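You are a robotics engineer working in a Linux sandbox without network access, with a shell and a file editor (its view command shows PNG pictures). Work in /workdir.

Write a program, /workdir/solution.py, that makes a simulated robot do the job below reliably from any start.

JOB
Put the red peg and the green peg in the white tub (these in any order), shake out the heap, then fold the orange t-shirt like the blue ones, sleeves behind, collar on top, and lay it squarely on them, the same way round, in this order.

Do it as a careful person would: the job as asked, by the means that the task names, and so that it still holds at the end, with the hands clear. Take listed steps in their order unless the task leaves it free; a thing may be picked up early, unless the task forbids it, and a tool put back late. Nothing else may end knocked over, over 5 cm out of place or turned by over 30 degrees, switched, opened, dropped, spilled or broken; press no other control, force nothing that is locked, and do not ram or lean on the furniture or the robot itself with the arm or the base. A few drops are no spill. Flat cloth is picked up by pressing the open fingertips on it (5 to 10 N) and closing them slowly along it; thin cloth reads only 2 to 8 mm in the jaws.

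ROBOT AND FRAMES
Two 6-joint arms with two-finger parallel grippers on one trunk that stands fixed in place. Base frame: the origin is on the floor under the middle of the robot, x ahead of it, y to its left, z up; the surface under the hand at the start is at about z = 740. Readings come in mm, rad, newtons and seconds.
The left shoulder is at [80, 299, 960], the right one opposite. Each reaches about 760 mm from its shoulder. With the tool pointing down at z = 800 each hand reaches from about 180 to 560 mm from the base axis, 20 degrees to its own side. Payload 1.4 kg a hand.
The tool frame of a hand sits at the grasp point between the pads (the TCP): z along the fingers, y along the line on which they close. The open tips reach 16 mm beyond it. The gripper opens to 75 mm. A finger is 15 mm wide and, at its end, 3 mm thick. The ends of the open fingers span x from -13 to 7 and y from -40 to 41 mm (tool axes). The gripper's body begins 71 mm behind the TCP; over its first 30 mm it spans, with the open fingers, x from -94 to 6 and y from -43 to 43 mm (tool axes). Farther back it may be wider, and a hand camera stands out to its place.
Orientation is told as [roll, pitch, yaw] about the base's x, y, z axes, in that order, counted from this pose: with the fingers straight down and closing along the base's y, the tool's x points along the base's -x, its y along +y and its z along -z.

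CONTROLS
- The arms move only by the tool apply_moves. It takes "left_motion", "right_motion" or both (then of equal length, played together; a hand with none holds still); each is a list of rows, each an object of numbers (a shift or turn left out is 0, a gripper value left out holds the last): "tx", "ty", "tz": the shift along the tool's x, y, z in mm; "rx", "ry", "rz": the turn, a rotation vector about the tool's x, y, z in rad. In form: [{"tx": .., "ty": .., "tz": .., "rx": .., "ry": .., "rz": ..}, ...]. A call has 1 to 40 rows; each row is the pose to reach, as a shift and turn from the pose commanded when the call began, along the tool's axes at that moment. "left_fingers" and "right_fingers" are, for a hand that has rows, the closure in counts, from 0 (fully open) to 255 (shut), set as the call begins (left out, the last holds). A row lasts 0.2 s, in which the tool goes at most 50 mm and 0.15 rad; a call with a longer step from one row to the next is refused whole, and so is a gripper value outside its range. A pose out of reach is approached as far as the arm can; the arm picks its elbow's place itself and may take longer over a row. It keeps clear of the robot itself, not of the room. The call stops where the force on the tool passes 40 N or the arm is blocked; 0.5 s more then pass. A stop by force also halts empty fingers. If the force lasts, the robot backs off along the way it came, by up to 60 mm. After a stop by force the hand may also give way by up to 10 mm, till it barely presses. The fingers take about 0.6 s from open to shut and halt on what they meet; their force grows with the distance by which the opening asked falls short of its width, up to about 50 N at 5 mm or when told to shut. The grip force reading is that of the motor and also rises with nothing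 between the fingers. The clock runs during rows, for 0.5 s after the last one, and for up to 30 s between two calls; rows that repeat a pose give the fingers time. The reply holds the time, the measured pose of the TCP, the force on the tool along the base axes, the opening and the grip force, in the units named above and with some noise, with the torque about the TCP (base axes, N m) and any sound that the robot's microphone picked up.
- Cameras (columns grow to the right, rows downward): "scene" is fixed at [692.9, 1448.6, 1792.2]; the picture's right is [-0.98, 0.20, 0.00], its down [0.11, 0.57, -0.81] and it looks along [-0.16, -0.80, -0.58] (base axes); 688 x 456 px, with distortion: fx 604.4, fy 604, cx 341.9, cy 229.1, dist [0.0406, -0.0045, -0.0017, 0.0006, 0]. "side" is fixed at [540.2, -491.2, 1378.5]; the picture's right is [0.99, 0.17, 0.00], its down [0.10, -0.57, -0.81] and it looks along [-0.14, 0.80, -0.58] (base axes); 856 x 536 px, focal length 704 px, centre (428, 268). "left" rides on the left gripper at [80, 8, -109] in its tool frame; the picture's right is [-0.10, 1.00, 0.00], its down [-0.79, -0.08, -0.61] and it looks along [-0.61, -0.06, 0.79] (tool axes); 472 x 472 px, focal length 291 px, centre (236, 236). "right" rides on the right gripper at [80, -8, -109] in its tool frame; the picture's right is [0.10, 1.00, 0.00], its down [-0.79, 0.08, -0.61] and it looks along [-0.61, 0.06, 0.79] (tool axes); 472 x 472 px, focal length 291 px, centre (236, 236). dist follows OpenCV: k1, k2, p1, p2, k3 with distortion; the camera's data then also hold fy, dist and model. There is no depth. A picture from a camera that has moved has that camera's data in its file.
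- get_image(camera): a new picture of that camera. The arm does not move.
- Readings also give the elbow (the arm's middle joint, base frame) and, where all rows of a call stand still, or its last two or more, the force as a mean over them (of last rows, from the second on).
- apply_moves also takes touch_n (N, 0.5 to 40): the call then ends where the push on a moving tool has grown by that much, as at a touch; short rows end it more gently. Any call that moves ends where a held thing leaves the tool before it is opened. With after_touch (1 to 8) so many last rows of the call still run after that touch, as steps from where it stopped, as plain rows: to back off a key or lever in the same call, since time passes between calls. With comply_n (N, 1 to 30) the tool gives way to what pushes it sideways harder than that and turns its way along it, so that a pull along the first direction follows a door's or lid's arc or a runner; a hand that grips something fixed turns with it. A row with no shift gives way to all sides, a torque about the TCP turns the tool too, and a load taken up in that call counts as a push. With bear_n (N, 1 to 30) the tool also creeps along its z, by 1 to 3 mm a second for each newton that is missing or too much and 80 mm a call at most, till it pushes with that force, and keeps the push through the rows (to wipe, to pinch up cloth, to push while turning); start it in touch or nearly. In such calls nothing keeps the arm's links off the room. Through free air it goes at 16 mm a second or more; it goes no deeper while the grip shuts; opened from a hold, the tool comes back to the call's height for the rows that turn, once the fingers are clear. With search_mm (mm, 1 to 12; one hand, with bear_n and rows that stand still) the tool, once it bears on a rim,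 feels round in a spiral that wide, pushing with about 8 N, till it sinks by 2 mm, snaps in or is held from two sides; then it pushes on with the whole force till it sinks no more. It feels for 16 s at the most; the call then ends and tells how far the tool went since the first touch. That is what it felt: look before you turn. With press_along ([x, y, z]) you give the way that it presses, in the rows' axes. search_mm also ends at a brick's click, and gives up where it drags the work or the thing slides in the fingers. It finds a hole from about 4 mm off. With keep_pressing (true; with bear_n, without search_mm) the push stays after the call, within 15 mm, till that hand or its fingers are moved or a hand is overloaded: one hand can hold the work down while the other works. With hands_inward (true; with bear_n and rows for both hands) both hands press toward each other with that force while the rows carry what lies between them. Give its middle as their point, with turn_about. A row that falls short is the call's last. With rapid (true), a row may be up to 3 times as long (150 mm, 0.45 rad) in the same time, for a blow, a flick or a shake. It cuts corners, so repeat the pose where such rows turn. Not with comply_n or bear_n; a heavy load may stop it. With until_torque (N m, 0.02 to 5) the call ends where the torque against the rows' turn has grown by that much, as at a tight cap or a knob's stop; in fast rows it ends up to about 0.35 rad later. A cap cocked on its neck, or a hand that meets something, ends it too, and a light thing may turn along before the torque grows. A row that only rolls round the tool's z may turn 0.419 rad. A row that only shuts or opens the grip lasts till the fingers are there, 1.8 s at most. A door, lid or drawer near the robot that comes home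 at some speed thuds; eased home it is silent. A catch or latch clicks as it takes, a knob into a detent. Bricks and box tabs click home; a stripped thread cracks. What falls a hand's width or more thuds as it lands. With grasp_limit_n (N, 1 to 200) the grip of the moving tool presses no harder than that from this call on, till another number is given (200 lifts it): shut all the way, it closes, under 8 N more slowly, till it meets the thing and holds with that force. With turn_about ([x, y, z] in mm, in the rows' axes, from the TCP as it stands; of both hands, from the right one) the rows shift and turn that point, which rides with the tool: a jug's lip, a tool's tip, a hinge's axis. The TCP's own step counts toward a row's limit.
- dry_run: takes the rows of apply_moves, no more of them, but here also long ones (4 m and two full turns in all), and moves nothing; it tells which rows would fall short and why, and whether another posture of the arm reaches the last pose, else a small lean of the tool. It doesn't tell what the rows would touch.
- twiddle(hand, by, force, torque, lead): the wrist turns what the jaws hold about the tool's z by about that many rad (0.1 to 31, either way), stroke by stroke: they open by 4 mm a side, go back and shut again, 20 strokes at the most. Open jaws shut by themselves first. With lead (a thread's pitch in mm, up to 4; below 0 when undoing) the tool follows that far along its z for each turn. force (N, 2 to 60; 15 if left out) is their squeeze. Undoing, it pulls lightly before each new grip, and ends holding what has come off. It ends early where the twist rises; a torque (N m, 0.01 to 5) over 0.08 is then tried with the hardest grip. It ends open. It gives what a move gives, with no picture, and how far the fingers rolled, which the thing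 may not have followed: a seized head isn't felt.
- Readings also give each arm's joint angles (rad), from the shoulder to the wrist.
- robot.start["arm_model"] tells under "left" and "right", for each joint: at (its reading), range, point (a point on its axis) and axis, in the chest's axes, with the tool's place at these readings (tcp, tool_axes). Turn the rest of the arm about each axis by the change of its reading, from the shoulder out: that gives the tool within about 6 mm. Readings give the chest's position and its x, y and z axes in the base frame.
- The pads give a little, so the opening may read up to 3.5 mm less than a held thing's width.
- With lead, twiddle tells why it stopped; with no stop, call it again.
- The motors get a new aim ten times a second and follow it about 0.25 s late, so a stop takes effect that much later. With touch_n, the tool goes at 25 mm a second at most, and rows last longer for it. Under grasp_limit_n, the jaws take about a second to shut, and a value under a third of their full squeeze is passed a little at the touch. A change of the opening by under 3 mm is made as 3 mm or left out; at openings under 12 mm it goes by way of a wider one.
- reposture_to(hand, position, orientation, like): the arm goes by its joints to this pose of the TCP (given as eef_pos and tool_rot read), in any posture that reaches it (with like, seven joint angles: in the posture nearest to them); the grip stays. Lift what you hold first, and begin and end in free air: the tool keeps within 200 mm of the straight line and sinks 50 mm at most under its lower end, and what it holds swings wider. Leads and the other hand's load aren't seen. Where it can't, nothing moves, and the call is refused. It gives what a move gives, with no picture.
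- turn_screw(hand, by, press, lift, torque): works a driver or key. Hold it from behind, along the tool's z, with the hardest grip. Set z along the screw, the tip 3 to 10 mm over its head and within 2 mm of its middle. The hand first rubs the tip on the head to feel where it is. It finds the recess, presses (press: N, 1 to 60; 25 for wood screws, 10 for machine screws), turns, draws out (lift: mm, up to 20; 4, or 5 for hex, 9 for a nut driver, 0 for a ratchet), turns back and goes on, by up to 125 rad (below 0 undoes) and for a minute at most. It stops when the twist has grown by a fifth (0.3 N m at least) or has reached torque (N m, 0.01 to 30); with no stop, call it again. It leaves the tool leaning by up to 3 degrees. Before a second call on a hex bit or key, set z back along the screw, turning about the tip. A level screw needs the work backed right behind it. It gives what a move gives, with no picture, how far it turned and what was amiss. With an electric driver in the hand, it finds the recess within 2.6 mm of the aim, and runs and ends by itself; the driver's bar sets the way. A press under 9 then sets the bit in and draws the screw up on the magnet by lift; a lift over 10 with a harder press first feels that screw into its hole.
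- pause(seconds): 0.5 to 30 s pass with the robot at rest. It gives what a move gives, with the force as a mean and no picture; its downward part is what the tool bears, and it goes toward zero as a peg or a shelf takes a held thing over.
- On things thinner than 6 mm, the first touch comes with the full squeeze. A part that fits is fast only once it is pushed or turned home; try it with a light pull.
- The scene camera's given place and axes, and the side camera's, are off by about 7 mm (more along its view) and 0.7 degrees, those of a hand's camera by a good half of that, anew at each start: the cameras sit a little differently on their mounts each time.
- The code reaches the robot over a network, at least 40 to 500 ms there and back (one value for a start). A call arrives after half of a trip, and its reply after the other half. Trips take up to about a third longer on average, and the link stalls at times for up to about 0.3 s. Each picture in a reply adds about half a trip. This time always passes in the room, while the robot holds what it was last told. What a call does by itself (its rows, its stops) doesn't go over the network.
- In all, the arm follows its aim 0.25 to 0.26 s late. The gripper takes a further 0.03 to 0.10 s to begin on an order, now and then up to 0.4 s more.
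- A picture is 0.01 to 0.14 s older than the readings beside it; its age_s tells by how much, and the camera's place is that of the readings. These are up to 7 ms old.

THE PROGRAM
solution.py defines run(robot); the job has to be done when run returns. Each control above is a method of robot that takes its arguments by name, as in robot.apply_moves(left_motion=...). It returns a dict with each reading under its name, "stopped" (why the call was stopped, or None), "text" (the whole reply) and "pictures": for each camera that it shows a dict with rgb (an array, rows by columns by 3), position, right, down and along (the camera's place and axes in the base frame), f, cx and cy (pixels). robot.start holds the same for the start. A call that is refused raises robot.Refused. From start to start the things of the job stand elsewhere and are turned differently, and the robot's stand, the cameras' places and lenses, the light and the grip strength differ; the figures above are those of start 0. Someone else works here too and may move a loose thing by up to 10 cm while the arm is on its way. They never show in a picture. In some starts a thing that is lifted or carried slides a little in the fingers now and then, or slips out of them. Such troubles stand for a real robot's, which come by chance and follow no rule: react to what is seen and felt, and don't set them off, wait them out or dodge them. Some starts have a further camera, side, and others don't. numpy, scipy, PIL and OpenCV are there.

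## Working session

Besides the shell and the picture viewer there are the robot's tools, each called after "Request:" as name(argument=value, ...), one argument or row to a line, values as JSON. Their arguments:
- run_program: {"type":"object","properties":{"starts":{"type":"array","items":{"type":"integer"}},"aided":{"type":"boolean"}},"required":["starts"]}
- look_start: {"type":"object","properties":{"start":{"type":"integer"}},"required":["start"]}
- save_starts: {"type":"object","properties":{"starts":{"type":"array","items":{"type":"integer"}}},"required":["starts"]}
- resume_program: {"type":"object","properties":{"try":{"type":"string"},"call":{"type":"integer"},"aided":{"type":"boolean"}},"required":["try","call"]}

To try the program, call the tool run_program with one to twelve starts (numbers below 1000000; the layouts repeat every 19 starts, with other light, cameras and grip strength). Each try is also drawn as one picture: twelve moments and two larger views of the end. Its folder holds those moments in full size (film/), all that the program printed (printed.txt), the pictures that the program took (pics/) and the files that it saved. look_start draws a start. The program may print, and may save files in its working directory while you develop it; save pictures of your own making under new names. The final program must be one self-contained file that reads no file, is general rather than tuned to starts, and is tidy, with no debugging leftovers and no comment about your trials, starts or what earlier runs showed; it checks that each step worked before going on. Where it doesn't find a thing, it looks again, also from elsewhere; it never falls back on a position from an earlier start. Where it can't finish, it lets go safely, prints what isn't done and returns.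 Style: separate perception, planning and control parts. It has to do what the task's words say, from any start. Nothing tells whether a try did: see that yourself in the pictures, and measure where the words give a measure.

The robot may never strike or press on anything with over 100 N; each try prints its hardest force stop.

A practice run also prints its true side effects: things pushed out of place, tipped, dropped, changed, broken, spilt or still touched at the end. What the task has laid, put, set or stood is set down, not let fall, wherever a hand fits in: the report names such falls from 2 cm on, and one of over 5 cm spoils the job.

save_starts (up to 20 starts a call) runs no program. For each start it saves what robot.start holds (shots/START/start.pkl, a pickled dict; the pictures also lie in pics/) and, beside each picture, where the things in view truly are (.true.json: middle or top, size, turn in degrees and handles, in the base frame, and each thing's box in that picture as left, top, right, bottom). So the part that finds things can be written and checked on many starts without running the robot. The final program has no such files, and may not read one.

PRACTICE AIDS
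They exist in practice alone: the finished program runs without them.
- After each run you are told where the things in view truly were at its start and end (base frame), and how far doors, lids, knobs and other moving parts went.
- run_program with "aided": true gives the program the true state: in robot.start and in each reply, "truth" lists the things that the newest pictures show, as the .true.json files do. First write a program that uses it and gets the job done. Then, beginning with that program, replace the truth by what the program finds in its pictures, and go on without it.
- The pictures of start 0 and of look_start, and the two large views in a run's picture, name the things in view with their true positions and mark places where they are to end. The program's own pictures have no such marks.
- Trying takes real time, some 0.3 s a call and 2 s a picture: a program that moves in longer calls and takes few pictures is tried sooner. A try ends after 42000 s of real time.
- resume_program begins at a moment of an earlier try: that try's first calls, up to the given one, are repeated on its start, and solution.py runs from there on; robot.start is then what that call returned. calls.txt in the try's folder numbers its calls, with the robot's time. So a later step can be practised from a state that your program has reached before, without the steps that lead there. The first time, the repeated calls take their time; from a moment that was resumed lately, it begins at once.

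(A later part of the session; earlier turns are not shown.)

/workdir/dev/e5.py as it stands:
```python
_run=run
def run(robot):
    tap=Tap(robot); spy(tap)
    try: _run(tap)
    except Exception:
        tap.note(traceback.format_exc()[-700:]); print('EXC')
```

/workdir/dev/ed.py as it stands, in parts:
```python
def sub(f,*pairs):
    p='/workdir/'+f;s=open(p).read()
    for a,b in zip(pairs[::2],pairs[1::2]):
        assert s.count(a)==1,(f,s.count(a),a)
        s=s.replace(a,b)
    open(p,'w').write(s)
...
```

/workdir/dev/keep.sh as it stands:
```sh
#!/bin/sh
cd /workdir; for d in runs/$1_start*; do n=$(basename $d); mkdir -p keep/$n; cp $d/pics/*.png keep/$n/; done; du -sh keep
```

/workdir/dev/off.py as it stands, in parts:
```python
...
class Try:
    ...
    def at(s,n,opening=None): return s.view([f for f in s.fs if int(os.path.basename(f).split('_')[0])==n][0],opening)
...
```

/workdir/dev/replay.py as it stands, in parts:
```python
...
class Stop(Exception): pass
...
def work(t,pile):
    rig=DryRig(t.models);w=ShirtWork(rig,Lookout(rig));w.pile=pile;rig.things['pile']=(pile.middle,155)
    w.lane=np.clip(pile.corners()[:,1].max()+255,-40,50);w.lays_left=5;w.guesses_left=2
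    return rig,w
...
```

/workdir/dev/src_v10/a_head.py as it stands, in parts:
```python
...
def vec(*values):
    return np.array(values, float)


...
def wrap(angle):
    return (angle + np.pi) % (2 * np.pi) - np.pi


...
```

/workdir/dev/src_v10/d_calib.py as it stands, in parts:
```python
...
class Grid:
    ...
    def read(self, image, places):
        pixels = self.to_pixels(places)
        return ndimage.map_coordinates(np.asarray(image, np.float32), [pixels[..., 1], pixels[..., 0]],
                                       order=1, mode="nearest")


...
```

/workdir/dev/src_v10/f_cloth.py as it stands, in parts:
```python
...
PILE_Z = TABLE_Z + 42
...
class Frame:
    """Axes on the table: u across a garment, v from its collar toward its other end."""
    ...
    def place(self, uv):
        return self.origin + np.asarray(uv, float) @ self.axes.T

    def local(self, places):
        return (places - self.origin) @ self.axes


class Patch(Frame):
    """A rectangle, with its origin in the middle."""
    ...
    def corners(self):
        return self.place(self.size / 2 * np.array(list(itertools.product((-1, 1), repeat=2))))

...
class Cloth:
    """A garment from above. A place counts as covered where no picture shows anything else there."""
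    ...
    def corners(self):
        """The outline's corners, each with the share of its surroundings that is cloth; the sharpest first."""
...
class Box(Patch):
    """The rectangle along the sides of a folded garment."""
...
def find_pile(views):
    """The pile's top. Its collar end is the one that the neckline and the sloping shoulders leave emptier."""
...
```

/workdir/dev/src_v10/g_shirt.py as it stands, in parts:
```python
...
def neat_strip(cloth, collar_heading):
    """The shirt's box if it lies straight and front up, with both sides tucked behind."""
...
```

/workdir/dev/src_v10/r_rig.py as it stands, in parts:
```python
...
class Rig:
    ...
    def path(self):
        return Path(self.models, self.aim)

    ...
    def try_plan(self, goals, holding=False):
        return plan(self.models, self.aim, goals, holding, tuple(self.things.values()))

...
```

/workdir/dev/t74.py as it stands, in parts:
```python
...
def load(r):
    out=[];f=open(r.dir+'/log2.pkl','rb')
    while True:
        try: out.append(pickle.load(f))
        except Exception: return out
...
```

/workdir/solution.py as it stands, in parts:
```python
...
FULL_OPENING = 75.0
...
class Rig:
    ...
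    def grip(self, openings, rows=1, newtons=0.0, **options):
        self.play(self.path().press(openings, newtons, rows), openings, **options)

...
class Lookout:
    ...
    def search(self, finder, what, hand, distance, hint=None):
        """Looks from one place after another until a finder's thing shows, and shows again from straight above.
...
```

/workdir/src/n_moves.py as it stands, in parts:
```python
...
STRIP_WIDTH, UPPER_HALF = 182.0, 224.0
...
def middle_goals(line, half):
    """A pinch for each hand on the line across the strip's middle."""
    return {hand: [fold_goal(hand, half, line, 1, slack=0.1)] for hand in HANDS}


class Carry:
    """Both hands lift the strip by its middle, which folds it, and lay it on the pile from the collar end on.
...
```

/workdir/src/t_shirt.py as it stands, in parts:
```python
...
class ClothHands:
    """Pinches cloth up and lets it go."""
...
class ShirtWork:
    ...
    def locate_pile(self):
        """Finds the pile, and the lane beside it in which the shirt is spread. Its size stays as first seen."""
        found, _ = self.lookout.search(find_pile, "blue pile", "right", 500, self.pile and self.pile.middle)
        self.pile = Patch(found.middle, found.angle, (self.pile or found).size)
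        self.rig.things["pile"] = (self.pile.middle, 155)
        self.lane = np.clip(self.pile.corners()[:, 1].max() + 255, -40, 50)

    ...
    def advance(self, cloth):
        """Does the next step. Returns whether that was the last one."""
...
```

View /workdir/view/a.png

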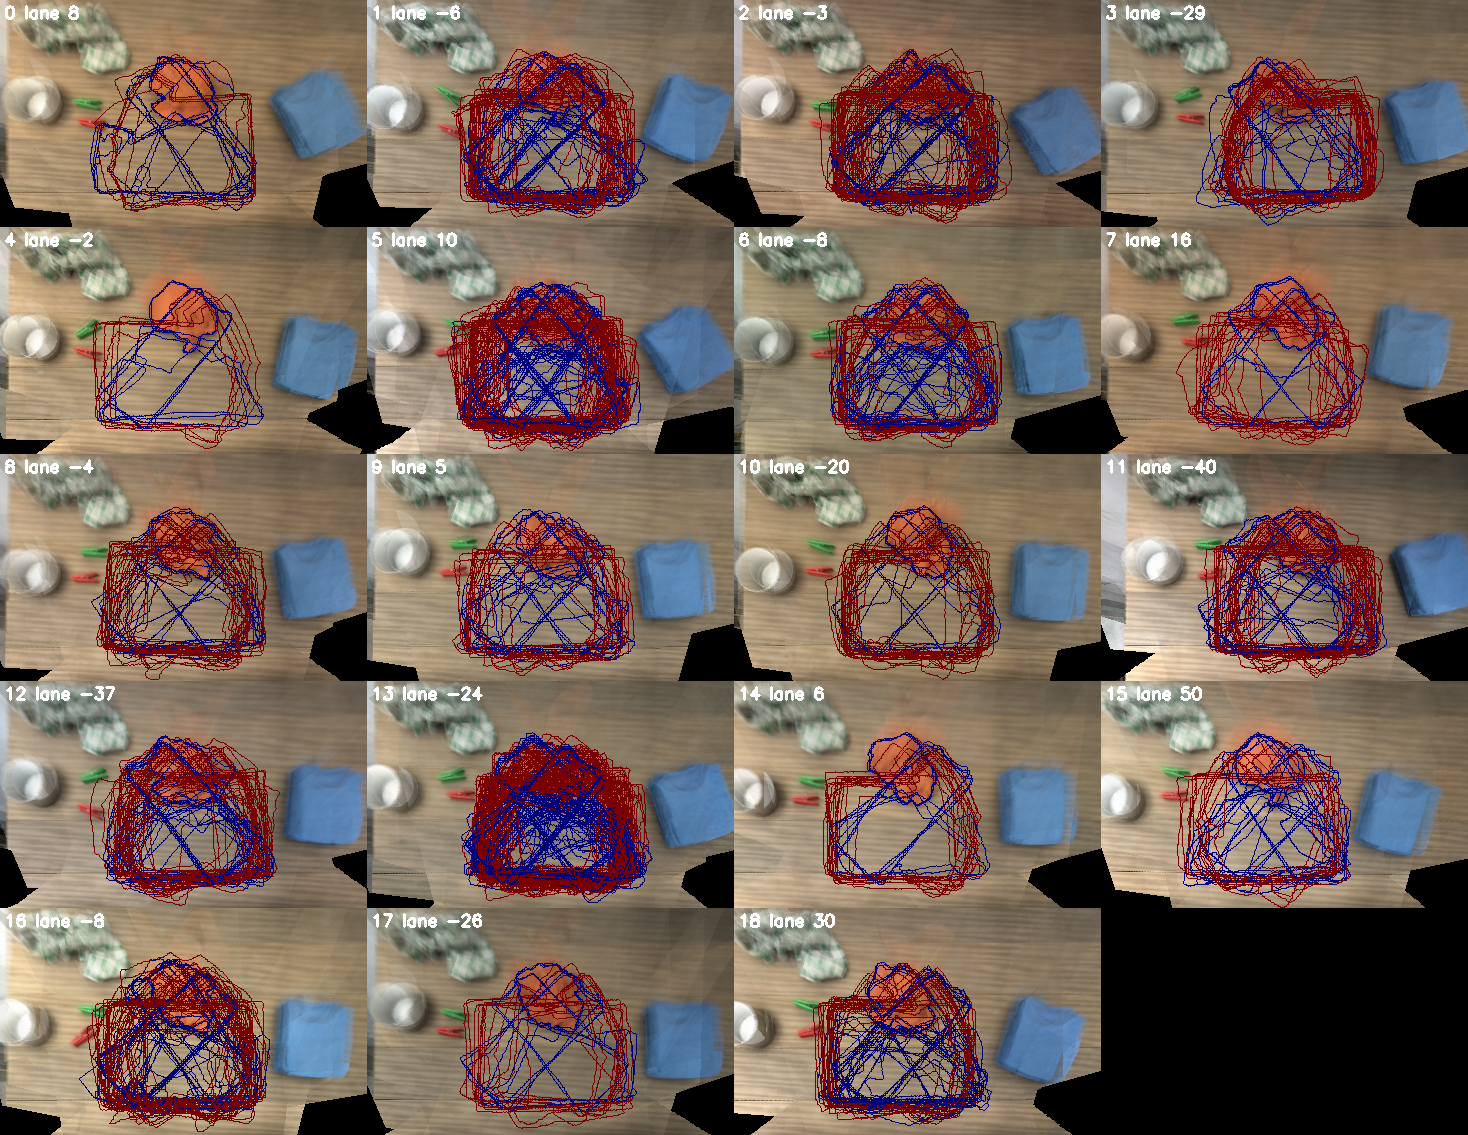

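```bash
cd /workdir && python3 - <<'E'
exec(open('/workdir/dev/ed.py').read())
sub('src/t_shirt.py','.max() + 255, -40, 50)','.max() + 270, -25, 50)')
E
cat > dev/t100.py <<'E'
exec(open('/workdir/dev/replay.py').read())
t=Try('053_start1061')
R=[r for r in pickle.load(open('/workdir/dev/surveys.pkl','rb')) if r[0]==t.name and 6e4<r[2]<8.5e4]
pile=find_pile([t.at(368)])
for r in R:
    c=Cloth([t.at(r[1],75),t.at(r[1]+1,75)],z=751)
    for h in (0.66,-0.66):
        strip=neat_strip(c,h)
        if strip:
            rig,w=work(t,pile)
            line = Frame(strip.place((0, UPPER_HALF - strip.size[1] / 2)), strip.angle)
            for half in strip.size[0] / 2 - vec(26, 22, 18, 14):
                if rig.try_plan(middle_goals(line, half))[0]: break
            print(r[1],h,strip.size.round(),'half',half.round(),end=' ')
            for hh in (half,half+4,half+8):
                carry=Carry(line,hh,pile,0)
                print([int(bool(rig.try_plan({k:g[:n] for k,g in carry.goals.items()})[0])) for n in range(1,10)],[int(bool(rig.try_plan({k:g[n-1:n] for k,g in carry.goals.items()})[0])) for n in range(1,10)],end=' | ')
            print()
E
python3 dev/t100.py
```

```text
150 0.66 [186. 432.] half 67.0 [1, 1, 1, 1, 1, 1, 1, 1, 1] [1, 1, 1, 1, 1, 1, 1, 1, 1] | [1, 1, 1, 1, 1, 1, 1, 1, 1] [1, 1, 1, 1, 1, 1, 1, 1, 1] | [1, 1, 1, 1, 1, 1, 1, 1, 1] [1, 1, 1, 1, 1, 1, 1, 1, 1] | 
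252 -0.66 [171. 423.] half 59.0 [1, 1, 1, 1, 1, 1, 1, 1, 1] [1, 1, 1, 1, 1, 1, 1, 1, 1] | [1, 1, 1, 1, 1, 1, 1, 1, 1] [1, 1, 1, 1, 1, 1, 1, 1, 1] | [1, 1, 1, 1, 1, 1, 1, 1, 1] [1, 1, 1, 1, 1, 1, 1, 1, 1] | 
370 -0.66 [169. 425.] half 59.0 [1, 1, 1, 1, 1, 1, 1, 1, 1] [1, 1, 1, 1, 1, 1, 1, 1, 1] | [1, 1, 1, 1, 1, 1, 1, 1, 1] [1, 1, 1, 1, 1, 1, 1, 1, 1] | [1, 1, 1, 1, 1, 1, 1, 1, 1] [1, 1, 1, 1, 1, 1, 1, 1, 1] | 
509 -0.66 [190. 427.] half 69.0 [1, 1, 1, 1, 1, 1, 1, 1, 1] [1, 1, 1, 1, 1, 1, 1, 1, 1] | [1, 1, 1, 1, 1, 1, 1, 1, 1] [1, 1, 1, 1, 1, 1, 1, 1, 1] | [1, 1, 1, 1, 1, 1, 1, 1, 1] [1, 1, 1, 1, 1, 1, 1, 1, 1] | 
582 -0.66 [179. 425.] half 64.0 [1, 1, 1, 1, 1, 1, 1, 1, 1] [1, 1, 1, 1, 1, 1, 1, 1, 1] | [1, 1, 1, 1, 1, 1, 1, 1, 1] [1, 1, 1, 1, 1, 1, 1, 1, 1] | [1, 1, 1, 1, 1, 1, 1, 1, 1] [1, 1, 1, 1, 1, 1, 1, 1, 1] | 
673 0.66 [167. 430.] half 57.0 [1, 1, 1, 1, 1, 1, 1, 1, 1] [1, 1, 1, 1, 1, 1, 1, 1, 1] | [1, 1, 1, 1, 1, 1, 1, 1, 1] [1, 1, 1, 1, 1, 1, 1, 1, 1] | [1, 1, 1, 1, 1, 1, 1, 1, 1] [1, 1, 1, 1, 1, 1, 1, 1, 1] | 
678 0.66 [171. 424.] half 59.0 [1, 1, 1, 1, 1, 1, 1, 1, 1] [1, 1, 1, 1, 1, 1, 1, 1, 1] | [1, 1, 1, 1, 1, 1, 1, 1, 1] [1, 1, 1, 1, 1, 1, 1, 1, 1] | [1, 1, 1, 1, 1, 1, 1, 1, 1] [1, 1, 1, 1, 1, 1, 1, 1, 1] | 
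683 0.66 [171. 424.] half 59.0 [1, 1, 1, 1, 1, 1, 1, 1, 1] [1, 1, 1, 1, 1, 1, 1, 1, 1] | [1, 1, 1, 1, 1, 1, 1, 1, 1] [1, 1, 1, 1, 1, 1, 1, 1, 1] | [1, 1, 1, 1, 1, 1, 1, 1, 1] [1, 1, 1, 1, 1, 1, 1, 1, 1] | 
689 0.66 [174. 424.] half 61.0 [1, 1, 1, 1, 1, 1, 1, 1, 1] [1, 1, 1, 1, 1, 1, 1, 1, 1] | [1, 1, 1, 1, 1, 1, 1, 1, 1] [1, 1, 1, 1, 1, 1, 1, 1, 1] | [1, 1, 1, 1, 1, 1, 1, 1, 1] [1, 1, 1, 1, 1, 1, 1, 1, 1] | 
782 0.66 [165. 437.] half 56.0 [1, 1, 1, 1, 1, 1, 1, 1, 1] [1, 1, 1, 1, 1, 1, 1, 1, 1] | [1, 1, 1, 1, 1, 1, 1, 1, 1] [1, 1, 1, 1, 1, 1, 1, 1, 1] | [1, 1, 1, 1, 1, 1, 1, 1, 1] [1, 1, 1, 1, 1, 1, 1, 1, 1] | 
```

```bash
cd /workdir && ls keep/053_start1061 | awk -F_ '($1>=366&&$1<=460)||($1>=668&&$1<=710)' | tr '\n' ' '; cat > dev/t100.py <<'E'
exec(open('/workdir/dev/replay.py').read())
t=Try('053_start1061')
for pn,ns,h in ((368,(370,371,373,375,377,380),-0.66),(671,(673,674),0.66),(671,(678,679),0.66)):
    pile=find_pile([t.at(pn)])
    have=[int(os.path.basename(f).split('_')[0]) for f in t.fs]
    c=Cloth([t.at(n,75) for n in range(ns[0],ns[-1]+1) if n in have],z=751)
    strip=neat_strip(c,h)
    if not strip: print('no strip',Box(c,h).size);continue
    rig,w=work(t,pile)
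    line = Frame(strip.place((0, UPPER_HALF - strip.size[1] / 2)), strip.angle)
    print(strip.size,line.origin,np.degrees(line.collar_heading))
    for hh in strip.size[0] / 2 - vec(26, 22, 18, 14):
        carry=Carry(line,hh,pile,0)
        print(hh.round(),[int(bool(rig.try_plan({k:g[:n] for k,g in carry.goals.items()})[0])) for n in range(1,10)],[int(bool(rig.try_plan({k:g[n-1:n] for k,g in carry.goals.items()})[0])) for n in range(1,10)])
E
python3 dev/t100.py
```

```text
368_right.png 370_left.png 371_right.png 373_right.png 376_left.png 378_right.png 380_right.png 386_left.png 387_right.png 389_right.png 391_left.png 393_right.png 395_right.png 402_left.png 403_right.png 405_right.png 407_left.png 409_right.png 411_right.png 418_left.png 419_right.png 421_right.png 423_left.png 425_right.png 427_right.png 439_left.png 440_right.png 445_right.png 452_left.png 453_right.png 455_right.png 457_left.png 671_right.png 673_left.png 674_right.png 678_left.png 679_right.png 683_left.png 684_right.png 689_left.png 690_right.png 697_left.png 698_right.png 700_right.png 702_left.png 704_right.png 706_right.png [167.52590724 416.06218069] [456.40211023  46.79687698] -46.31521447863433
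58.0 [1, 1, 1, 1, 1, 1, 1, 1, 1] [1, 1, 1, 1, 1, 1, 1, 1, 1]
62.0 [1, 1, 1, 1, 1, 1, 1, 1, 1] [1, 1, 1, 1, 1, 1, 1, 1, 1]
66.0 [1, 1, 1, 1, 1, 1, 1, 1, 1] [1, 1, 1, 1, 1, 1, 1, 1, 1]
70.0 [1, 1, 1, 1, 1, 1, 1, 1, 1] [1, 1, 1, 1, 1, 1, 1, 1, 1]
[166.96127826 430.14278322] [482.76006561 -31.2576706 ] 32.815214478634346
57.0 [1, 1, 1, 1, 1, 1, 1, 1, 1] [1, 1, 1, 1, 1, 1, 1, 1, 1]
61.0 [1, 1, 1, 1, 1, 1, 1, 1, 1] [1, 1, 1, 1, 1, 1, 1, 1, 1]
65.0 [1, 1, 1, 1, 1, 1, 1, 1, 1] [1, 1, 1, 1, 1, 1, 1, 1, 1]
69.0 [1, 1, 1, 1, 1, 1, 1, 1, 1] [1, 1, 1, 1, 1, 1, 1, 1, 1]
[170.99925959 424.020514  ] [482.54878868 -35.35301753] 33.31521447863434
59.0 [1, 1, 1, 1, 1, 1, 1, 1, 1] [1, 1, 1, 1, 1, 1, 1, 1, 1]
63.0 [1, 1, 1, 1, 1, 1, 1, 1, 1] [1, 1, 1, 1, 1, 1, 1, 1, 1]
67.0 [1, 1, 1, 1, 1, 1, 1, 1, 1] [1, 1, 1, 1, 1, 1, 1, 1, 1]
71.0 [1, 1, 1, 1, 1, 1, 1, 1, 1] [1, 1, 1, 1, 1, 1, 1, 1, 1]
```

```bash
cd /workdir && cat > dev/t101.py <<'E'
exec(open('/workdir/dev/replay.py').read())
t=Try('053_start1061')
for pn in (61,148,248,250,368,580,671):
  for op in (None,24,30):
    v=t.at(pn,op);p=find_pile([v])
    cloth = Cloth([v], blue=True, z=PILE_Z - 6)
    _, (width, length), degrees = cv2.minAreaRect(cloth.outline.astype(np.float32))
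    box = Box(cloth, np.radians(degrees + 90 * (length > width)));u = box.local(cloth.places)[:, 1]
    print(pn,op,p and (p.middle.round(),np.degrees(wrap(p.collar_heading)).round(),p.size.round()),(u < u.min() + 16).sum() ,(u > u.max() - 16).sum())
E
python3 dev/t101.py
```

```text
61 None (array([ 465., -370.]), np.float64(-6.0), array([188., 229.])) 526 334
61 24 (array([ 464., -370.]), np.float64(-6.0), array([188., 227.])) 527 351
61 30 (array([ 464., -370.]), np.float64(-7.0), array([189., 227.])) 527 381
148 None (array([ 442., -380.]), np.float64(-12.0), array([198., 251.])) 338 244
148 24 (array([ 442., -380.]), np.float64(-12.0), array([198., 251.])) 338 242
148 30 (array([ 441., -380.]), np.float64(-12.0), array([198., 250.])) 345 291
248 None (array([ 437., -381.]), np.float64(-14.0), array([196., 244.])) 391 310
248 24 None 541 66
248 30 (array([ 438., -378.]), np.float64(-22.0), array([196., 239.])) 538 99
250 None (array([ 443., -378.]), np.float64(-12.0), array([198., 252.])) 344 277
250 24 (array([ 443., -378.]), np.float64(-12.0), array([198., 252.])) 344 277
250 30 (array([ 443., -378.]), np.float64(-12.0), array([198., 252.])) 344 277
368 None (array([ 441., -381.]), np.float64(-12.0), array([198., 250.])) 361 294
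368 24 (array([ 413., -374.]), np.float64(167.0), array([197., 243.])) 382 421
368 30 (array([ 438., -380.]), np.float64(-13.0), array([197., 245.])) 375 370
580 None (array([ 440., -380.]), np.float64(-13.0), array([197., 250.])) 364 205
580 24 (array([ 442., -378.]), np.float64(-21.0), array([199., 247.])) 547 137
580 30 (array([ 437., -380.]), np.float64(-13.0), array([197., 244.])) 377 325
671 None (array([ 440., -381.]), np.float64(-13.0), array([197., 250.])) 360 210
671 24 (array([ 413., -374.]), np.float64(167.0), array([197., 245.])) 360 441
671 30 (array([ 414., -374.]), np.float64(167.0), array([197., 246.])) 363 407
```

```bash
cd /workdir && python3 - <<'E'
exec(open('/workdir/dev/ed.py').read())
sub('src/t_shirt.py','''        found, _ = self.lookout.search(find_pile''','''        self.rig.grip({"right": FULL_OPENING})
        found, _ = self.lookout.search(find_pile''')
E
dev/build.sh dev/spy.py dev/e5.py; for n in 1 2 3 4; do L=700 timeout 280 python3 dev/fake.py $n 2>&1 | tail -8 | cut -c1-200; echo; done; cat src/*.py > solution.py; awk 'length>120' solution.py; python3 -m pyflakes solution.py 2>&1 | head; diff solution.py dev/solution_053.py
```

```text
[39 86s 0m] tuck_sides Cloth(1400 sun) Frame([ 469. -175.] 6)
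[41 94s 0m]   pinched ('l', [336, 224], 'jaw', 6, 'w', 4) ('r', [377, -152], 'jaw', 6, 'w', 4)
[47 111s 0m] Box([ 473. -336.] [190. 228.] -7)
[50 114s 0m] S5 Cloth(682 sun)
[52 129s 0m] stack Box([467.  19.] [166. 414.] -38 over 3 fill 1.00)
[54 135s 0m]   pinched ('l', [489, 74], 'jaw', -38, 'w', 4) ('r', [419, -16], 'jaw', 142, 'w', 4)
[69 181s 0m] END e0.57 s0.40 o0.06 c0.01 m0.00 f0.37 h-0.64
 4

[42 88s 0m] tuck_sides Cloth(1400 sun) Frame([ 470. -243.] 6)
[44 96s 0m]   pinched ('l', [334, 155], 'jaw', 7, 'w', 4) ('r', [378, -218], 'jaw', 7, 'w', 4)
[50 113s 0m] Box([ 506. -419.] [191. 231.] 7)
[53 117s 0m] S5 Cloth(682 sun)
[55 131s 0m] stack Box([467.  19.] [166. 415.] -38 over 4 fill 0.99)
[57 137s 0m]   pinched ('l', [488, 74], 'jaw', -38, 'w', 4) ('r', [418, -16], 'jaw', 142, 'w', 4)
[72 183s 0m] END e0.60 s0.46 o0.06 c-0.00 m0.00 f0.37 h-0.63
 4

[31 70s 0m] tuck_sides Cloth(1399 sun) Frame([ 448. -173.] 4)
[33 78s 0m]   pinched ('l', [328, 230], 'jaw', 4, 'w', 4) ('r', [357, -146], 'jaw', 4, 'w', 4)
[39 95s 0m] Box([ 505. -375.] [190. 228.] -20)
[42 98s 0m] S4 Cloth(682 sun)
[44 113s 0m] stack Box([467.  19.] [165. 415.] -38 over 4 fill 0.99)
[46 118s 0m]   pinched ('l', [488, 74], 'jaw', -38, 'w', 4) ('r', [419, -16], 'jaw', 142, 'w', 4)
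[61 164s 0m] END e0.55 s0.40 o0.08 c0.02 m0.00 f0.37 h-0.64
 4

[42 85s 0m] tuck_sides Cloth(1400 sun) Frame([ 454. -243.] 5)
[44 93s 0m]   pinched ('l', [328, 158], 'jaw', 5, 'w', 4) ('r', [362, -217], 'jaw', 5, 'w', 4)
[50 110s 0m] Box([ 514. -421.] [190. 229.] 8)
[53 114s 0m] S5 Cloth(682 sun)
[55 129s 0m] stack Box([467.  18.] [166. 415.] -38 over 3 fill 0.99)
[57 134s 0m]   pinched ('l', [489, 73], 'jaw', -38, 'w', 4) ('r', [419, -16], 'jaw', 142, 'w', 4)
[72 180s 0m] END e0.55 s0.42 o0.06 c-0.00 m0.00 f0.37 h-0.63
 5

python3.13: No module named pyflakes
68,69c68
< FINGER_SPHERES = np.array([[-3, -18, 0, 16], [-3, 18, 0, 16], [-12, -26, -42, 24], [-12, 26, -42, 24]], float)
< HAND_SPHERES = np.array([*FINGER_SPHERES,
---
> HAND_SPHERES = np.array([[-3, -18, 0, 16], [-3, 18, 0, 16], [-12, -26, -42, 24], [-12, 26, -42, 24],
945c944
<     Care is how much it matters that the joints keep off their stops. Beside is a pile that the fingers keep off."""
---
>     Care is how much it matters that the joints keep off their stops."""
948c947
<                  offset=(0, 0, 0), care=1.0, beside=None):
---
>                  offset=(0, 0, 0), care=1.0):
950c949
<         self.jaw, self.slack, self.tilt, self.sway, self.care, self.beside = jaw, slack, tilt, sway, care, beside
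---
>         self.jaw, self.slack, self.tilt, self.sway, self.care = jaw, slack, tilt, sway, care
971,978d969
< def finger_gap(model, q, pile):
<     """The least distance from the fingers, as they open for a pinch, to the pile."""
<     tip, axes = model.pose(q)
<     centres = tip[..., None, :] + (FINGER_SPHERES[:, :3] - TIP) @ np.swapaxes(axes, -1, -2)
<     aside, above = np.maximum([pile.outside(centres[..., :2]), centres[..., 2] - PILE_Z], 0)
<     return (np.hypot(aside, above) - FINGER_SPHERES[:, 3]).min(-1)
< 
< 
1000,1001d990
<     if goal.beside:
<         gap = np.minimum(gap, finger_gap(model, q, goal.beside))
1192,1193c1181,1182
< def pinch_goal(tip, inset, pile, slack=np.pi / 2):
<     return Goal(over(tip.middle - inset * toward(tip.heading), 1), tip.heading, slack, beside=pile)
---
> def pinch_goal(tip, inset, slack=np.pi / 2):
>     return Goal(over(tip.middle - inset * toward(tip.heading), 1), tip.heading, slack)
1233c1222
<     return [pinch_goal(tip, PINCH_INSET, pile, 1.0) for tip in tips if pile.outside(tip.middle) > 40]
---
>     return [pinch_goal(tip, PINCH_INSET, 1.0) for tip in tips if pile.outside(tip.middle) > 40]
1317c1306
< def tuck_goals(cloth, frame, strip, pile):
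---
> def tuck_goals(cloth, frame, strip):
1331,1332c1320
<         goals[hand] = [Goal(over(place, 1), outward, 0.2, beside=pile),
<                        Goal(over(place + (25, 0), 335), outward, 0.2, sway=0.5)]
---
>         goals[hand] = [Goal(over(place, 1), outward, 0.2), Goal(over(place + (25, 0), 335), outward, 0.2, sway=0.5)]
1857,1860c1845,1846
<         """Finds the pile, and the lane beside it in which the shirt is spread. Its size stays as first seen."""
<         self.rig.grip({"right": FULL_OPENING})
<         found, _ = self.lookout.search(find_pile, "blue pile", "right", 500, self.pile and self.pile.middle)
<         self.pile = Patch(found.middle, found.angle, (self.pile or found).size)
---
>         """Finds the pile, and the lane beside it in which the shirt is spread."""
>         self.pile, _ = self.lookout.search(find_pile, "blue pile", "right", 500, self.pile and self.pile.middle)
1862c1848
<         self.lane = np.clip(self.pile.corners()[:, 1].max() + 270, -25, 50)
---
>         self.lane = np.clip(self.pile.corners()[:, 1].max() + 255, -40, 50)
1930c1916
<         goals = [pinch_goal(tip, inset, self.pile) for inset in self.INSETS if inset >= least]
---
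>         goals = [pinch_goal(tip, inset) for inset in self.INSETS if inset >= least]
1952c1938
<         self.hands.pinch(rig.plan({taker: [pinch_goal(tip, PINCH_INSET - 4, self.pile)]}))
---
>         self.hands.pinch(rig.plan({taker: [pinch_goal(tip, PINCH_INSET - 4)]}))
1983c1969
<             steps, _ = rig.try_plan(tuck_goals(cloth, frame, strip, self.pile))
---
>             steps, _ = rig.try_plan(tuck_goals(cloth, frame, strip))
```

```bash
cd /workdir && sed -i 's/max()+255,-40,50/max()+270,-25,50/' dev/replay.py && cat > dev/t102.py <<'E'
# replans the first pinch of each survey, with the shirt shifted to the new lane
exec(open('/workdir/dev/replay.py').read())
import time,collections
R=[r for r in pickle.load(open('/workdir/dev/surveys.pkl','rb')) if r[3]>0.8 and -15<r[4]]
shapes=FoldedShapes()
class FoldedShapes:
    def __new__(c): return shapes
def pinch(s,steps,*a,**k):
    s.got=steps;raise Stop()
ClothHands.pinch=pinch
def one(r):
  out=[]
  t=Try(r[0]);pile=Patch(*r[6:9])
  for dy in (0,np.clip(pile.corners()[:,1].max()+270,-25,50)-np.clip(pile.corners()[:,1].max()+255,-40,50)):
    rig,w=work(t,pile);V=[t.at(r[1],75),t.at(r[1]+1,75)]
    for v in V: v.position=v.position+(0,dy,0)
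    c=Cloth(V);kind=[]
    for n in ('tuck_sides','lay_again','shake_out'):
        def f(*a,n=n): kind.append(n[0]);return getattr(ShirtWork,n)(w,*a)
        setattr(w,n,f)
    try: w.advance(c)
    except Stop: out.append(''.join(kind))
    except Trouble as e: out.append(''.join(kind)+'!')
  return r[0],r[1],*out
if __name__=='__main__':
    O=Pool(2).map(one,R)
    print(collections.Counter(o[2] for o in O),collections.Counter(o[3] for o in O))
    for o in O:
        if '!' in o[2]+o[3]: print(o)
E
time timeout 570 python3 dev/t102.py
```

```text
Counter({'l': 868, 't': 160, 's': 78, 't!': 3}) Counter({'l': 864, 't': 163, 's': 78, 't!': 3, 'ls': 1})
('053_start1020', 489, 't!', 't!')
('053_start1020', 492, 't!', 't!')
('053_start1020', 495, 't!', 't!')
real	9m29.768s
user	17m43.599s
sys	0m4.089s
```

Request:
run_program(
  starts=[189,190,191,192,193,194,195,196,197,198,199,200],
  aided=false,
)

```text
start 189: the program ran to its end; ended at 369 s after 163 calls; force stops 0; side effects: none; picture: runs/054_start189/film.png
truly, at the start (base frame, mm): red peg middle [488.0, 308.0, 748.0], turned -76.0 degrees; peg tub top [492.0, 474.0, 744.0], turned -82.0 degrees; green peg middle [565.0, 319.0, 748.0], turned -105.0 degrees; orange t-shirt middle [582.0, 39.0, 767.0], its own corners (two of the hem, then the upper outer ends) [[598.0, 8.0, 745.0], [603.0, 35.0, 741.0], [671.0, 99.0, 741.0], [486.0, 16.0, 742.0]], the middle of its top edge [570.0, 84.0, 743.0], 22% lying open; white tub middle [492.0, 474.0, 763.0], turned -82.0 degrees
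truly, at the end (base frame, mm): red peg middle [481.0, 499.0, 752.0], turned 21.0 degrees; peg tub top [493.0, 479.0, 744.0], turned -79.0 degrees; green peg middle [494.0, 470.0, 752.0], turned 22.0 degrees; orange t-shirt middle [457.0, -361.0, 796.0], its own corners (two of the hem, then the upper outer ends) [[556.0, -320.0, 783.0], [503.0, -450.0, 790.0], [527.0, -334.0, 796.0], [499.0, -401.0, 787.0]], the middle of its top edge [563.0, -402.0, 782.0], 28% lying open
The folded t-shirt is off in its middle.
Done.

start 190: the program ran to its end; ended at 519 s after 190 calls; force stops 0; side effects: none; picture: runs/054_start190/film.png
truly, at the start (base frame, mm): red peg middle [489.0, 261.0, 748.0], turned -97.0 degrees; peg tub top [537.0, 406.0, 744.0], turned -81.0 degrees; green peg middle [546.0, 273.0, 748.0], turned -96.0 degrees; orange t-shirt middle [582.0, -11.0, 767.0], its own corners (two of the hem, then the upper outer ends) [[598.0, -42.0, 745.0], [603.0, -15.0, 741.0], [671.0, 49.0, 741.0], [486.0, -34.0, 742.0]], the middle of its top edge [570.0, 34.0, 743.0], 22% lying open; white tub middle [537.0, 406.0, 763.0], turned -81.0 degrees; green soap bar middle [363.0, 405.0, 539.0], turned -88.0 degrees
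truly, at the end (base frame, mm): red peg middle [535.0, 432.0, 752.0], turned -167.0 degrees; peg tub top [536.0, 410.0, 744.0], turned -81.0 degrees; green peg middle [535.0, 399.0, 752.0], turned 8.0 degrees; orange t-shirt middle [507.0, -389.0, 795.0], its own corners (two of the hem, then the upper outer ends) [[565.0, -321.0, 786.0], [582.0, -380.0, 792.0], [557.0, -331.0, 793.0], [579.0, -381.0, 803.0]], the middle of its top edge [612.0, -338.0, 783.0], 29% lying open
The folded t-shirt is off in its corners.
Setback with the t-shirt: stopped in row 9 (right hand): the held thing left the tool; the commanded pose is now the measured one.
Done.

start 191: the program ran to its end; ended at 401 s after 172 calls; force stops 0; side effects: none; picture: runs/054_start191/film.png
truly, at the start (base frame, mm): red peg middle [465.0, 284.0, 748.0], turned -111.0 degrees; peg tub top [515.0, 426.0, 744.0], turned -75.0 degrees; green peg middle [572.0, 292.0, 748.0], turned -123.0 degrees; orange t-shirt middle [598.0, -9.0, 769.0], its own corners (two of the hem, then the upper outer ends) [[635.0, -25.0, 741.0], [584.0, -28.0, 741.0], [483.0, -28.0, 741.0], [639.0, 50.0, 741.0]], the middle of its top edge [576.0, -17.0, 789.0], 20% lying open; white tub middle [515.0, 426.0, 763.0], turned -75.0 degrees
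truly, at the end (base frame, mm): red peg middle [510.0, 443.0, 752.0], turned -163.0 degrees; peg tub top [517.0, 429.0, 744.0], turned -73.0 degrees; green peg middle [525.0, 415.0, 752.0], turned -164.0 degrees; orange t-shirt middle [502.0, -382.0, 794.0], its own corners (two of the hem, then the upper outer ends) [[578.0, -390.0, 784.0], [529.0, -429.0, 783.0], [581.0, -378.0, 795.0], [543.0, -428.0, 789.0]], the middle of its top edge [618.0, -425.0, 771.0], 30% lying open
Done.

start 192: the program ran to its end; ended at 1202 s after 465 calls; force stops 1, the hardest at 115 N; side effects: none; picture: runs/054_start192/film.png
truly, at the start (base frame, mm): red peg middle [479.0, 268.0, 748.0], turned -103.0 degrees; peg tub top [539.0, 408.0, 744.0], turned -84.0 degrees; green peg middle [537.0, 265.0, 748.0], turned -89.0 degrees; orange t-shirt middle [572.0, -11.0, 769.0], its own corners (two of the hem, then the upper outer ends) [[535.0, 5.0, 741.0], [586.0, 8.0, 741.0], [687.0, 8.0, 741.0], [531.0, -70.0, 741.0]], the middle of its top edge [594.0, -3.0, 789.0], 20% lying open; white tub middle [539.0, 408.0, 763.0], turned -84.0 degrees
truly, at the end (base frame, mm): red peg middle [533.0, 429.0, 752.0], turned -162.0 degrees; peg tub top [538.0, 409.0, 744.0], turned -84.0 degrees; green peg middle [540.0, 398.0, 752.0], turned -170.0 degrees; orange t-shirt middle [461.0, -401.0, 794.0], its own corners (two of the hem, then the upper outer ends) [[510.0, -330.0, 787.0], [555.0, -389.0, 791.0], [491.0, -371.0, 786.0], [536.0, -405.0, 802.0]], the middle of its top edge [560.0, -348.0, 786.0], 28% lying open
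Setback with the t-shirt: the cloth is not between the fingers.
Setback with the t-shirt: stopped in row 10 (left hand): the force on the tool passed its limit at 115 N (the readings are from after the stop); the commanded pose is now the measured one.
The folded t-shirt is off in its middle.
The folded t-shirt is off in its hump.
Setback with the t-shirt: stopped in row 14 (left hand): the held thing left the tool; the commanded pose is now the measured one.
Setback with the t-shirt: the cloth is not between the fingers.
Done.

start 193: the program ran to its end; ended at 456 s after 178 calls; force stops 0; side effects: none; picture: runs/054_start193/film.png
truly, at the start (base frame, mm): red peg middle [504.0, 269.0, 748.0], turned -95.0 degrees; peg tub top [525.0, 423.0, 744.0], turned -68.0 degrees; green peg middle [572.0, 278.0, 748.0], turned -69.0 degrees; orange t-shirt middle [572.0, -1.0, 770.0], its own corners (two of the hem, then the upper outer ends) [[580.0, -72.0, 742.0], [574.0, -17.0, 741.0], [674.0, 35.0, 741.0], [497.0, -61.0, 741.0]], the middle of its top edge [599.0, 84.0, 745.0], 20% lying open; white tub middle [525.0, 423.0, 763.0], turned -68.0 degrees
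truly, at the end (base frame, mm): red peg middle [525.0, 445.0, 752.0], turned -164.0 degrees; peg tub top [530.0, 426.0, 744.0], turned -68.0 degrees; green peg middle [531.0, 414.0, 752.0], turned -165.0 degrees; orange t-shirt middle [474.0, -409.0, 795.0], its own corners (two of the hem, then the upper outer ends) [[553.0, -353.0, 790.0], [566.0, -400.0, 800.0], [507.0, -349.0, 800.0], [532.0, -406.0, 798.0]], the middle of its top edge [580.0, -393.0, 785.0], 26% lying open
The folded t-shirt is off in its size.
Done.

start 194: the program ran to its end; ended at 3216 s after 1459 calls; force stops 0; side effects: none; picture: runs/054_start194/film.png
truly, at the start (base frame, mm): red peg middle [479.0, 275.0, 748.0], turned -105.0 degrees; peg tub top [507.0, 416.0, 744.0], turned -59.0 degrees; green peg middle [548.0, 275.0, 748.0], turned -57.0 degrees; orange t-shirt middle [598.0, -9.0, 769.0], its own corners (two of the hem, then the upper outer ends) [[635.0, -25.0, 741.0], [584.0, -28.0, 741.0], [483.0, -28.0, 741.0], [639.0, 50.0, 741.0]], the middle of its top edge [576.0, -17.0, 789.0], 20% lying open; white tub middle [507.0, 416.0, 763.0], turned -59.0 degrees; folded blue t-shirt middle [464.0, -374.0, 771.0], turned -103.0 degrees
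truly, at the end (base frame, mm): red peg middle [522.0, 443.0, 752.0], turned -164.0 degrees; peg tub top [528.0, 435.0, 744.0], turned -64.0 degrees; green peg middle [533.0, 415.0, 753.0], turned 10.0 degrees; orange t-shirt middle [431.0, 6.0, 745.0], its own corners (two of the hem, then the upper outer ends) [[296.0, -222.0, 745.0], [577.0, -205.0, 741.0], [654.0, 97.0, 744.0], [287.0, 76.0, 776.0]], the middle of its top edge [415.0, 199.0, 742.0], 90% lying open
Setback with the t-shirt: the cloth is not between the fingers.
Setback with the t-shirt: stopped in row 11 (right hand): the held thing left the tool; the commanded pose is now the measured one.
Setback with the t-shirt: the cloth is not between the fingers.
Setback with the t-shirt: the cloth is not between the fingers.
Setback with the t-shirt: the cloth is not between the fingers.
Setback with the t-shirt: the cloth is not between the fingers.
Setback with the t-shirt: the cloth is not between the fingers.
Setback with the t-shirt: the cloth is not between the fingers.
Setback with the t-shirt: the cloth is not between the fingers.
Setback with the t-shirt: the cloth is not between the fingers.
Setback with the t-shirt: the cloth is not between the fingers.
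Setback with the t-shirt: the cloth is not between the fingers.
Not done: folding the t-shirt onto the pile (the t-shirt did not come to lie flat).

start 195: the program ran to its end; ended at 1070 s after 417 calls; force stops 0; side effects: none; picture: runs/054_start195/film.png
truly, at the start (base frame, mm): red peg middle [486.0, 298.0, 748.0], turned -76.0 degrees; peg tub top [520.0, 434.0, 744.0], turned -95.0 degrees; green peg middle [558.0, 270.0, 748.0], turned -116.0 degrees; orange t-shirt middle [588.0, -9.0, 767.0], its own corners (two of the hem, then the upper outer ends) [[572.0, 22.0, 745.0], [567.0, -5.0, 741.0], [499.0, -69.0, 741.0], [684.0, 14.0, 742.0]], the middle of its top edge [600.0, -54.0, 743.0], 22% lying open; brown carton back wall middle [425.0, 34.0, 675.0], turned to 89.8 degrees (shut 90.0, open 0.0); white tub middle [520.0, 434.0, 763.0], turned -95.0 degrees
truly, at the end (base frame, mm): red peg middle [509.0, 456.0, 752.0], turned 19.0 degrees; peg tub top [522.0, 436.0, 744.0], turned -93.0 degrees; green peg middle [517.0, 425.0, 752.0], turned 12.0 degrees; orange t-shirt middle [487.0, -383.0, 794.0], its own corners (two of the hem, then the upper outer ends) [[514.0, -287.0, 785.0], [573.0, -387.0, 790.0], [525.0, -318.0, 798.0], [552.0, -372.0, 786.0]], the middle of its top edge [600.0, -343.0, 780.0], 30% lying open
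truly, parts that move: brown carton back wall turns from 90 (shut) to 0 (open) degrees: 89.8 at the start, 89.8 to 89.8 on the way, 89.8 at the end
The folded t-shirt is off in its corners.
Done.

start 196: the program ran to its end; ended at 497 s after 207 calls; force stops 0; side effects: none; picture: runs/054_start196/film.png
truly, at the start (base frame, mm): red peg middle [483.0, 269.0, 748.0], turned -86.0 degrees; peg tub top [505.0, 418.0, 744.0], turned -72.0 degrees; green peg middle [539.0, 270.0, 748.0], turned -81.0 degrees; orange t-shirt middle [582.0, -11.0, 767.0], its own corners (two of the hem, then the upper outer ends) [[598.0, -42.0, 745.0], [603.0, -15.0, 741.0], [671.0, 49.0, 741.0], [486.0, -34.0, 742.0]], the middle of its top edge [570.0, 34.0, 743.0], 22% lying open; white tub middle [505.0, 418.0, 763.0], turned -72.0 degrees
truly, at the end (base frame, mm): red peg middle [500.0, 437.0, 752.0], turned 18.0 degrees; peg tub top [511.0, 418.0, 744.0], turned -72.0 degrees; green peg middle [509.0, 406.0, 752.0], turned 9.0 degrees; orange t-shirt middle [451.0, -364.0, 795.0], its own corners (two of the hem, then the upper outer ends) [[527.0, -319.0, 783.0], [537.0, -364.0, 790.0], [498.0, -341.0, 793.0], [488.0, -364.0, 805.0]], the middle of its top edge [558.0, -358.0, 783.0], 29% lying open
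Done.

start 197: the program ran to its end; ended at 268 s after 125 calls; force stops 0; side effects: none; picture: runs/054_start197/film.png
truly, at the start (base frame, mm): red peg middle [514.0, 251.0, 748.0], turned -89.0 degrees; peg tub top [509.0, 434.0, 744.0], turned -78.0 degrees; green peg middle [578.0, 283.0, 748.0], turned -80.0 degrees; orange t-shirt middle [598.0, -19.0, 770.0], its own corners (two of the hem, then the upper outer ends) [[590.0, 52.0, 742.0], [596.0, -3.0, 741.0], [496.0, -55.0, 741.0], [673.0, 41.0, 741.0]], the middle of its top edge [571.0, -104.0, 745.0], 20% lying open; white tub middle [509.0, 434.0, 763.0], turned -78.0 degrees; folded blue t-shirt middle [493.0, -359.0, 771.0], turned -103.0 degrees
truly, at the end (base frame, mm): red peg middle [508.0, 452.0, 752.0], turned 16.0 degrees; peg tub top [510.0, 440.0, 744.0], turned -75.0 degrees; green peg middle [512.0, 430.0, 752.0], turned -166.0 degrees; orange t-shirt middle [491.0, -361.0, 795.0], its own corners (two of the hem, then the upper outer ends) [[579.0, -355.0, 794.0], [571.0, -421.0, 793.0], [515.0, -346.0, 792.0], [547.0, -410.0, 799.0]], the middle of its top edge [596.0, -406.0, 783.0], 28% lying open
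Done.

start 198: the program ran to its end; ended at 695 s after 291 calls; force stops 0; side effects: none; picture: runs/054_start198/film.png
truly, at the start (base frame, mm): red peg middle [485.0, 281.0, 748.0], turned -87.0 degrees; peg tub top [486.0, 412.0, 744.0], turned -79.0 degrees; green peg middle [562.0, 255.0, 748.0], turned -88.0 degrees; orange t-shirt middle [588.0, -9.0, 767.0], its own corners (two of the hem, then the upper outer ends) [[572.0, 22.0, 745.0], [567.0, -5.0, 741.0], [499.0, -69.0, 741.0], [684.0, 14.0, 742.0]], the middle of its top edge [600.0, -54.0, 743.0], 22% lying open; white tub middle [486.0, 412.0, 763.0], turned -79.0 degrees
truly, at the end (base frame, mm): red peg middle [487.0, 431.0, 752.0], turned 20.0 degrees; peg tub top [492.0, 420.0, 744.0], turned -74.0 degrees; green peg middle [499.0, 406.0, 752.0], turned -162.0 degrees; orange t-shirt middle [489.0, -366.0, 794.0], its own corners (two of the hem, then the upper outer ends) [[555.0, -292.0, 791.0], [592.0, -434.0, 792.0], [535.0, -378.0, 792.0], [552.0, -392.0, 800.0]], the middle of its top edge [592.0, -354.0, 784.0], 27% lying open
Setback with the t-shirt: the cloth is not between the fingers.
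The folded t-shirt is off in its corners.
Done.

start 199: the program ran to its end; ended at 478 s after 219 calls; force stops 0; side effects: none; picture: runs/054_start199/film.png
truly, at the start (base frame, mm): red peg middle [502.0, 278.0, 748.0], turned -82.0 degrees; peg tub top [541.0, 408.0, 744.0], turned -87.0 degrees; green peg middle [585.0, 250.0, 748.0], turned -83.0 degrees; orange t-shirt middle [572.0, -1.0, 770.0], its own corners (two of the hem, then the upper outer ends) [[580.0, -72.0, 742.0], [574.0, -17.0, 741.0], [674.0, 35.0, 741.0], [497.0, -61.0, 741.0]], the middle of its top edge [599.0, 84.0, 745.0], 20% lying open; white tub middle [541.0, 408.0, 763.0], turned -87.0 degrees; folded blue t-shirt middle [479.0, -355.0, 771.0], turned -83.0 degrees; folded blue t-shirt middle [493.0, -357.0, 750.0], turned -86.0 degrees
truly, at the end (base frame, mm): red peg middle [529.0, 426.0, 752.0], turned 19.0 degrees; peg tub top [541.0, 409.0, 744.0], turned -88.0 degrees; green peg middle [543.0, 396.0, 752.0], turned -166.0 degrees; orange t-shirt middle [485.0, -358.0, 794.0], its own corners (two of the hem, then the upper outer ends) [[563.0, -287.0, 790.0], [569.0, -405.0, 790.0], [558.0, -313.0, 792.0], [538.0, -371.0, 793.0]], the middle of its top edge [597.0, -354.0, 773.0], 29% lying open
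Setback with the t-shirt: the fold line is out of reach.
Setback with the t-shirt: the fold line is out of reach.
Setback with the t-shirt: stopped in row 7 (right hand): the held thing left the tool; the commanded pose is now the measured one.
Done.

start 200: the program ran to its end; ended at 229 s after 111 calls; force stops 0; side effects: none; picture: runs/054_start200/film.png
truly, at the start (base frame, mm): red peg middle [502.0, 283.0, 748.0], turned -92.0 degrees; peg tub top [487.0, 412.0, 744.0], turned -92.0 degrees; green peg middle [578.0, 281.0, 748.0], turned -105.0 degrees; orange t-shirt middle [598.0, -19.0, 770.0], its own corners (two of the hem, then the upper outer ends) [[590.0, 52.0, 742.0], [596.0, -3.0, 741.0], [496.0, -55.0, 741.0], [673.0, 41.0, 741.0]], the middle of its top edge [571.0, -104.0, 745.0], 20% lying open; white tub middle [487.0, 412.0, 763.0], turned -92.0 degrees; brown carton back wall middle [425.0, 34.0, 675.0], turned to 89.8 degrees (shut 90.0, open 0.0)
truly, at the end (base frame, mm): red peg middle [492.0, 442.0, 752.0], turned 15.0 degrees; peg tub top [502.0, 419.0, 744.0], turned -96.0 degrees; green peg middle [503.0, 406.0, 752.0], turned 14.0 degrees; orange t-shirt middle [472.0, -377.0, 795.0], its own corners (two of the hem, then the upper outer ends) [[580.0, -342.0, 789.0], [542.0, -450.0, 794.0], [535.0, -323.0, 794.0], [516.0, -404.0, 791.0]], the middle of its top edge [577.0, -388.0, 783.0], 26% lying open
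truly, parts that move: brown carton back wall turns from 90 (shut) to 0 (open) degrees: 89.8 at the start, 89.8 to 89.8 on the way, 89.8 at the end
Done.
```

```bash
cd /workdir && dev/keep.sh 054 && cp solution.py dev/solution_054.py && python3 dev/t96.py 054_start194; cp view/a.png view/b.png; python3 dev/t96.py 054_start192; grep -n -v -E "apply_moves$|get_image$" runs/054_start192/calls.txt | head -20
```

```text
2.7G	keep
{'left': (array([0.   , 0.   , 0.001, 0.032, 0.012, 0.105]), array([10.2,  3.9, -4.4]), array([  81.6,   12.7, -111.2]), 1.0, array([0.054, 0.039])), 'right': (array([ 0.001, -0.004, -0.   ,  0.034,  0.028,  0.036]), array([ 4. ,  1.7, -1.8]), array([  82.1,   -6.4, -120.1]), np.float64(1.0), array([-0.042, -0.003]))}
{'left': (array([-0.003, -0.001, -0.001, -0.004, -0.042,  0.041]), array([ 1.5,  8.5, -2.3]), array([  78.5,    9.5, -109.8]), 1.0, array([-0.053, -0.064])), 'right': (array([-0.006,  0.001, -0.001,  0.054, -0.001, -0.022]), array([10.5,  4.3, -3.8]), array([  78.6,   -9.7, -113.5]), 1.0, array([ 0.037, -0.056]))}
2:2 2.5 s reposture_to
3:3 3.4 s reposture_to
73:73 105.4 s reposture_to
234:234 556.4 s reposture_to
235:235 557.3 s reposture_to
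367:367 914.5 s reposture_to
368:368 915.5 s reposture_to
```

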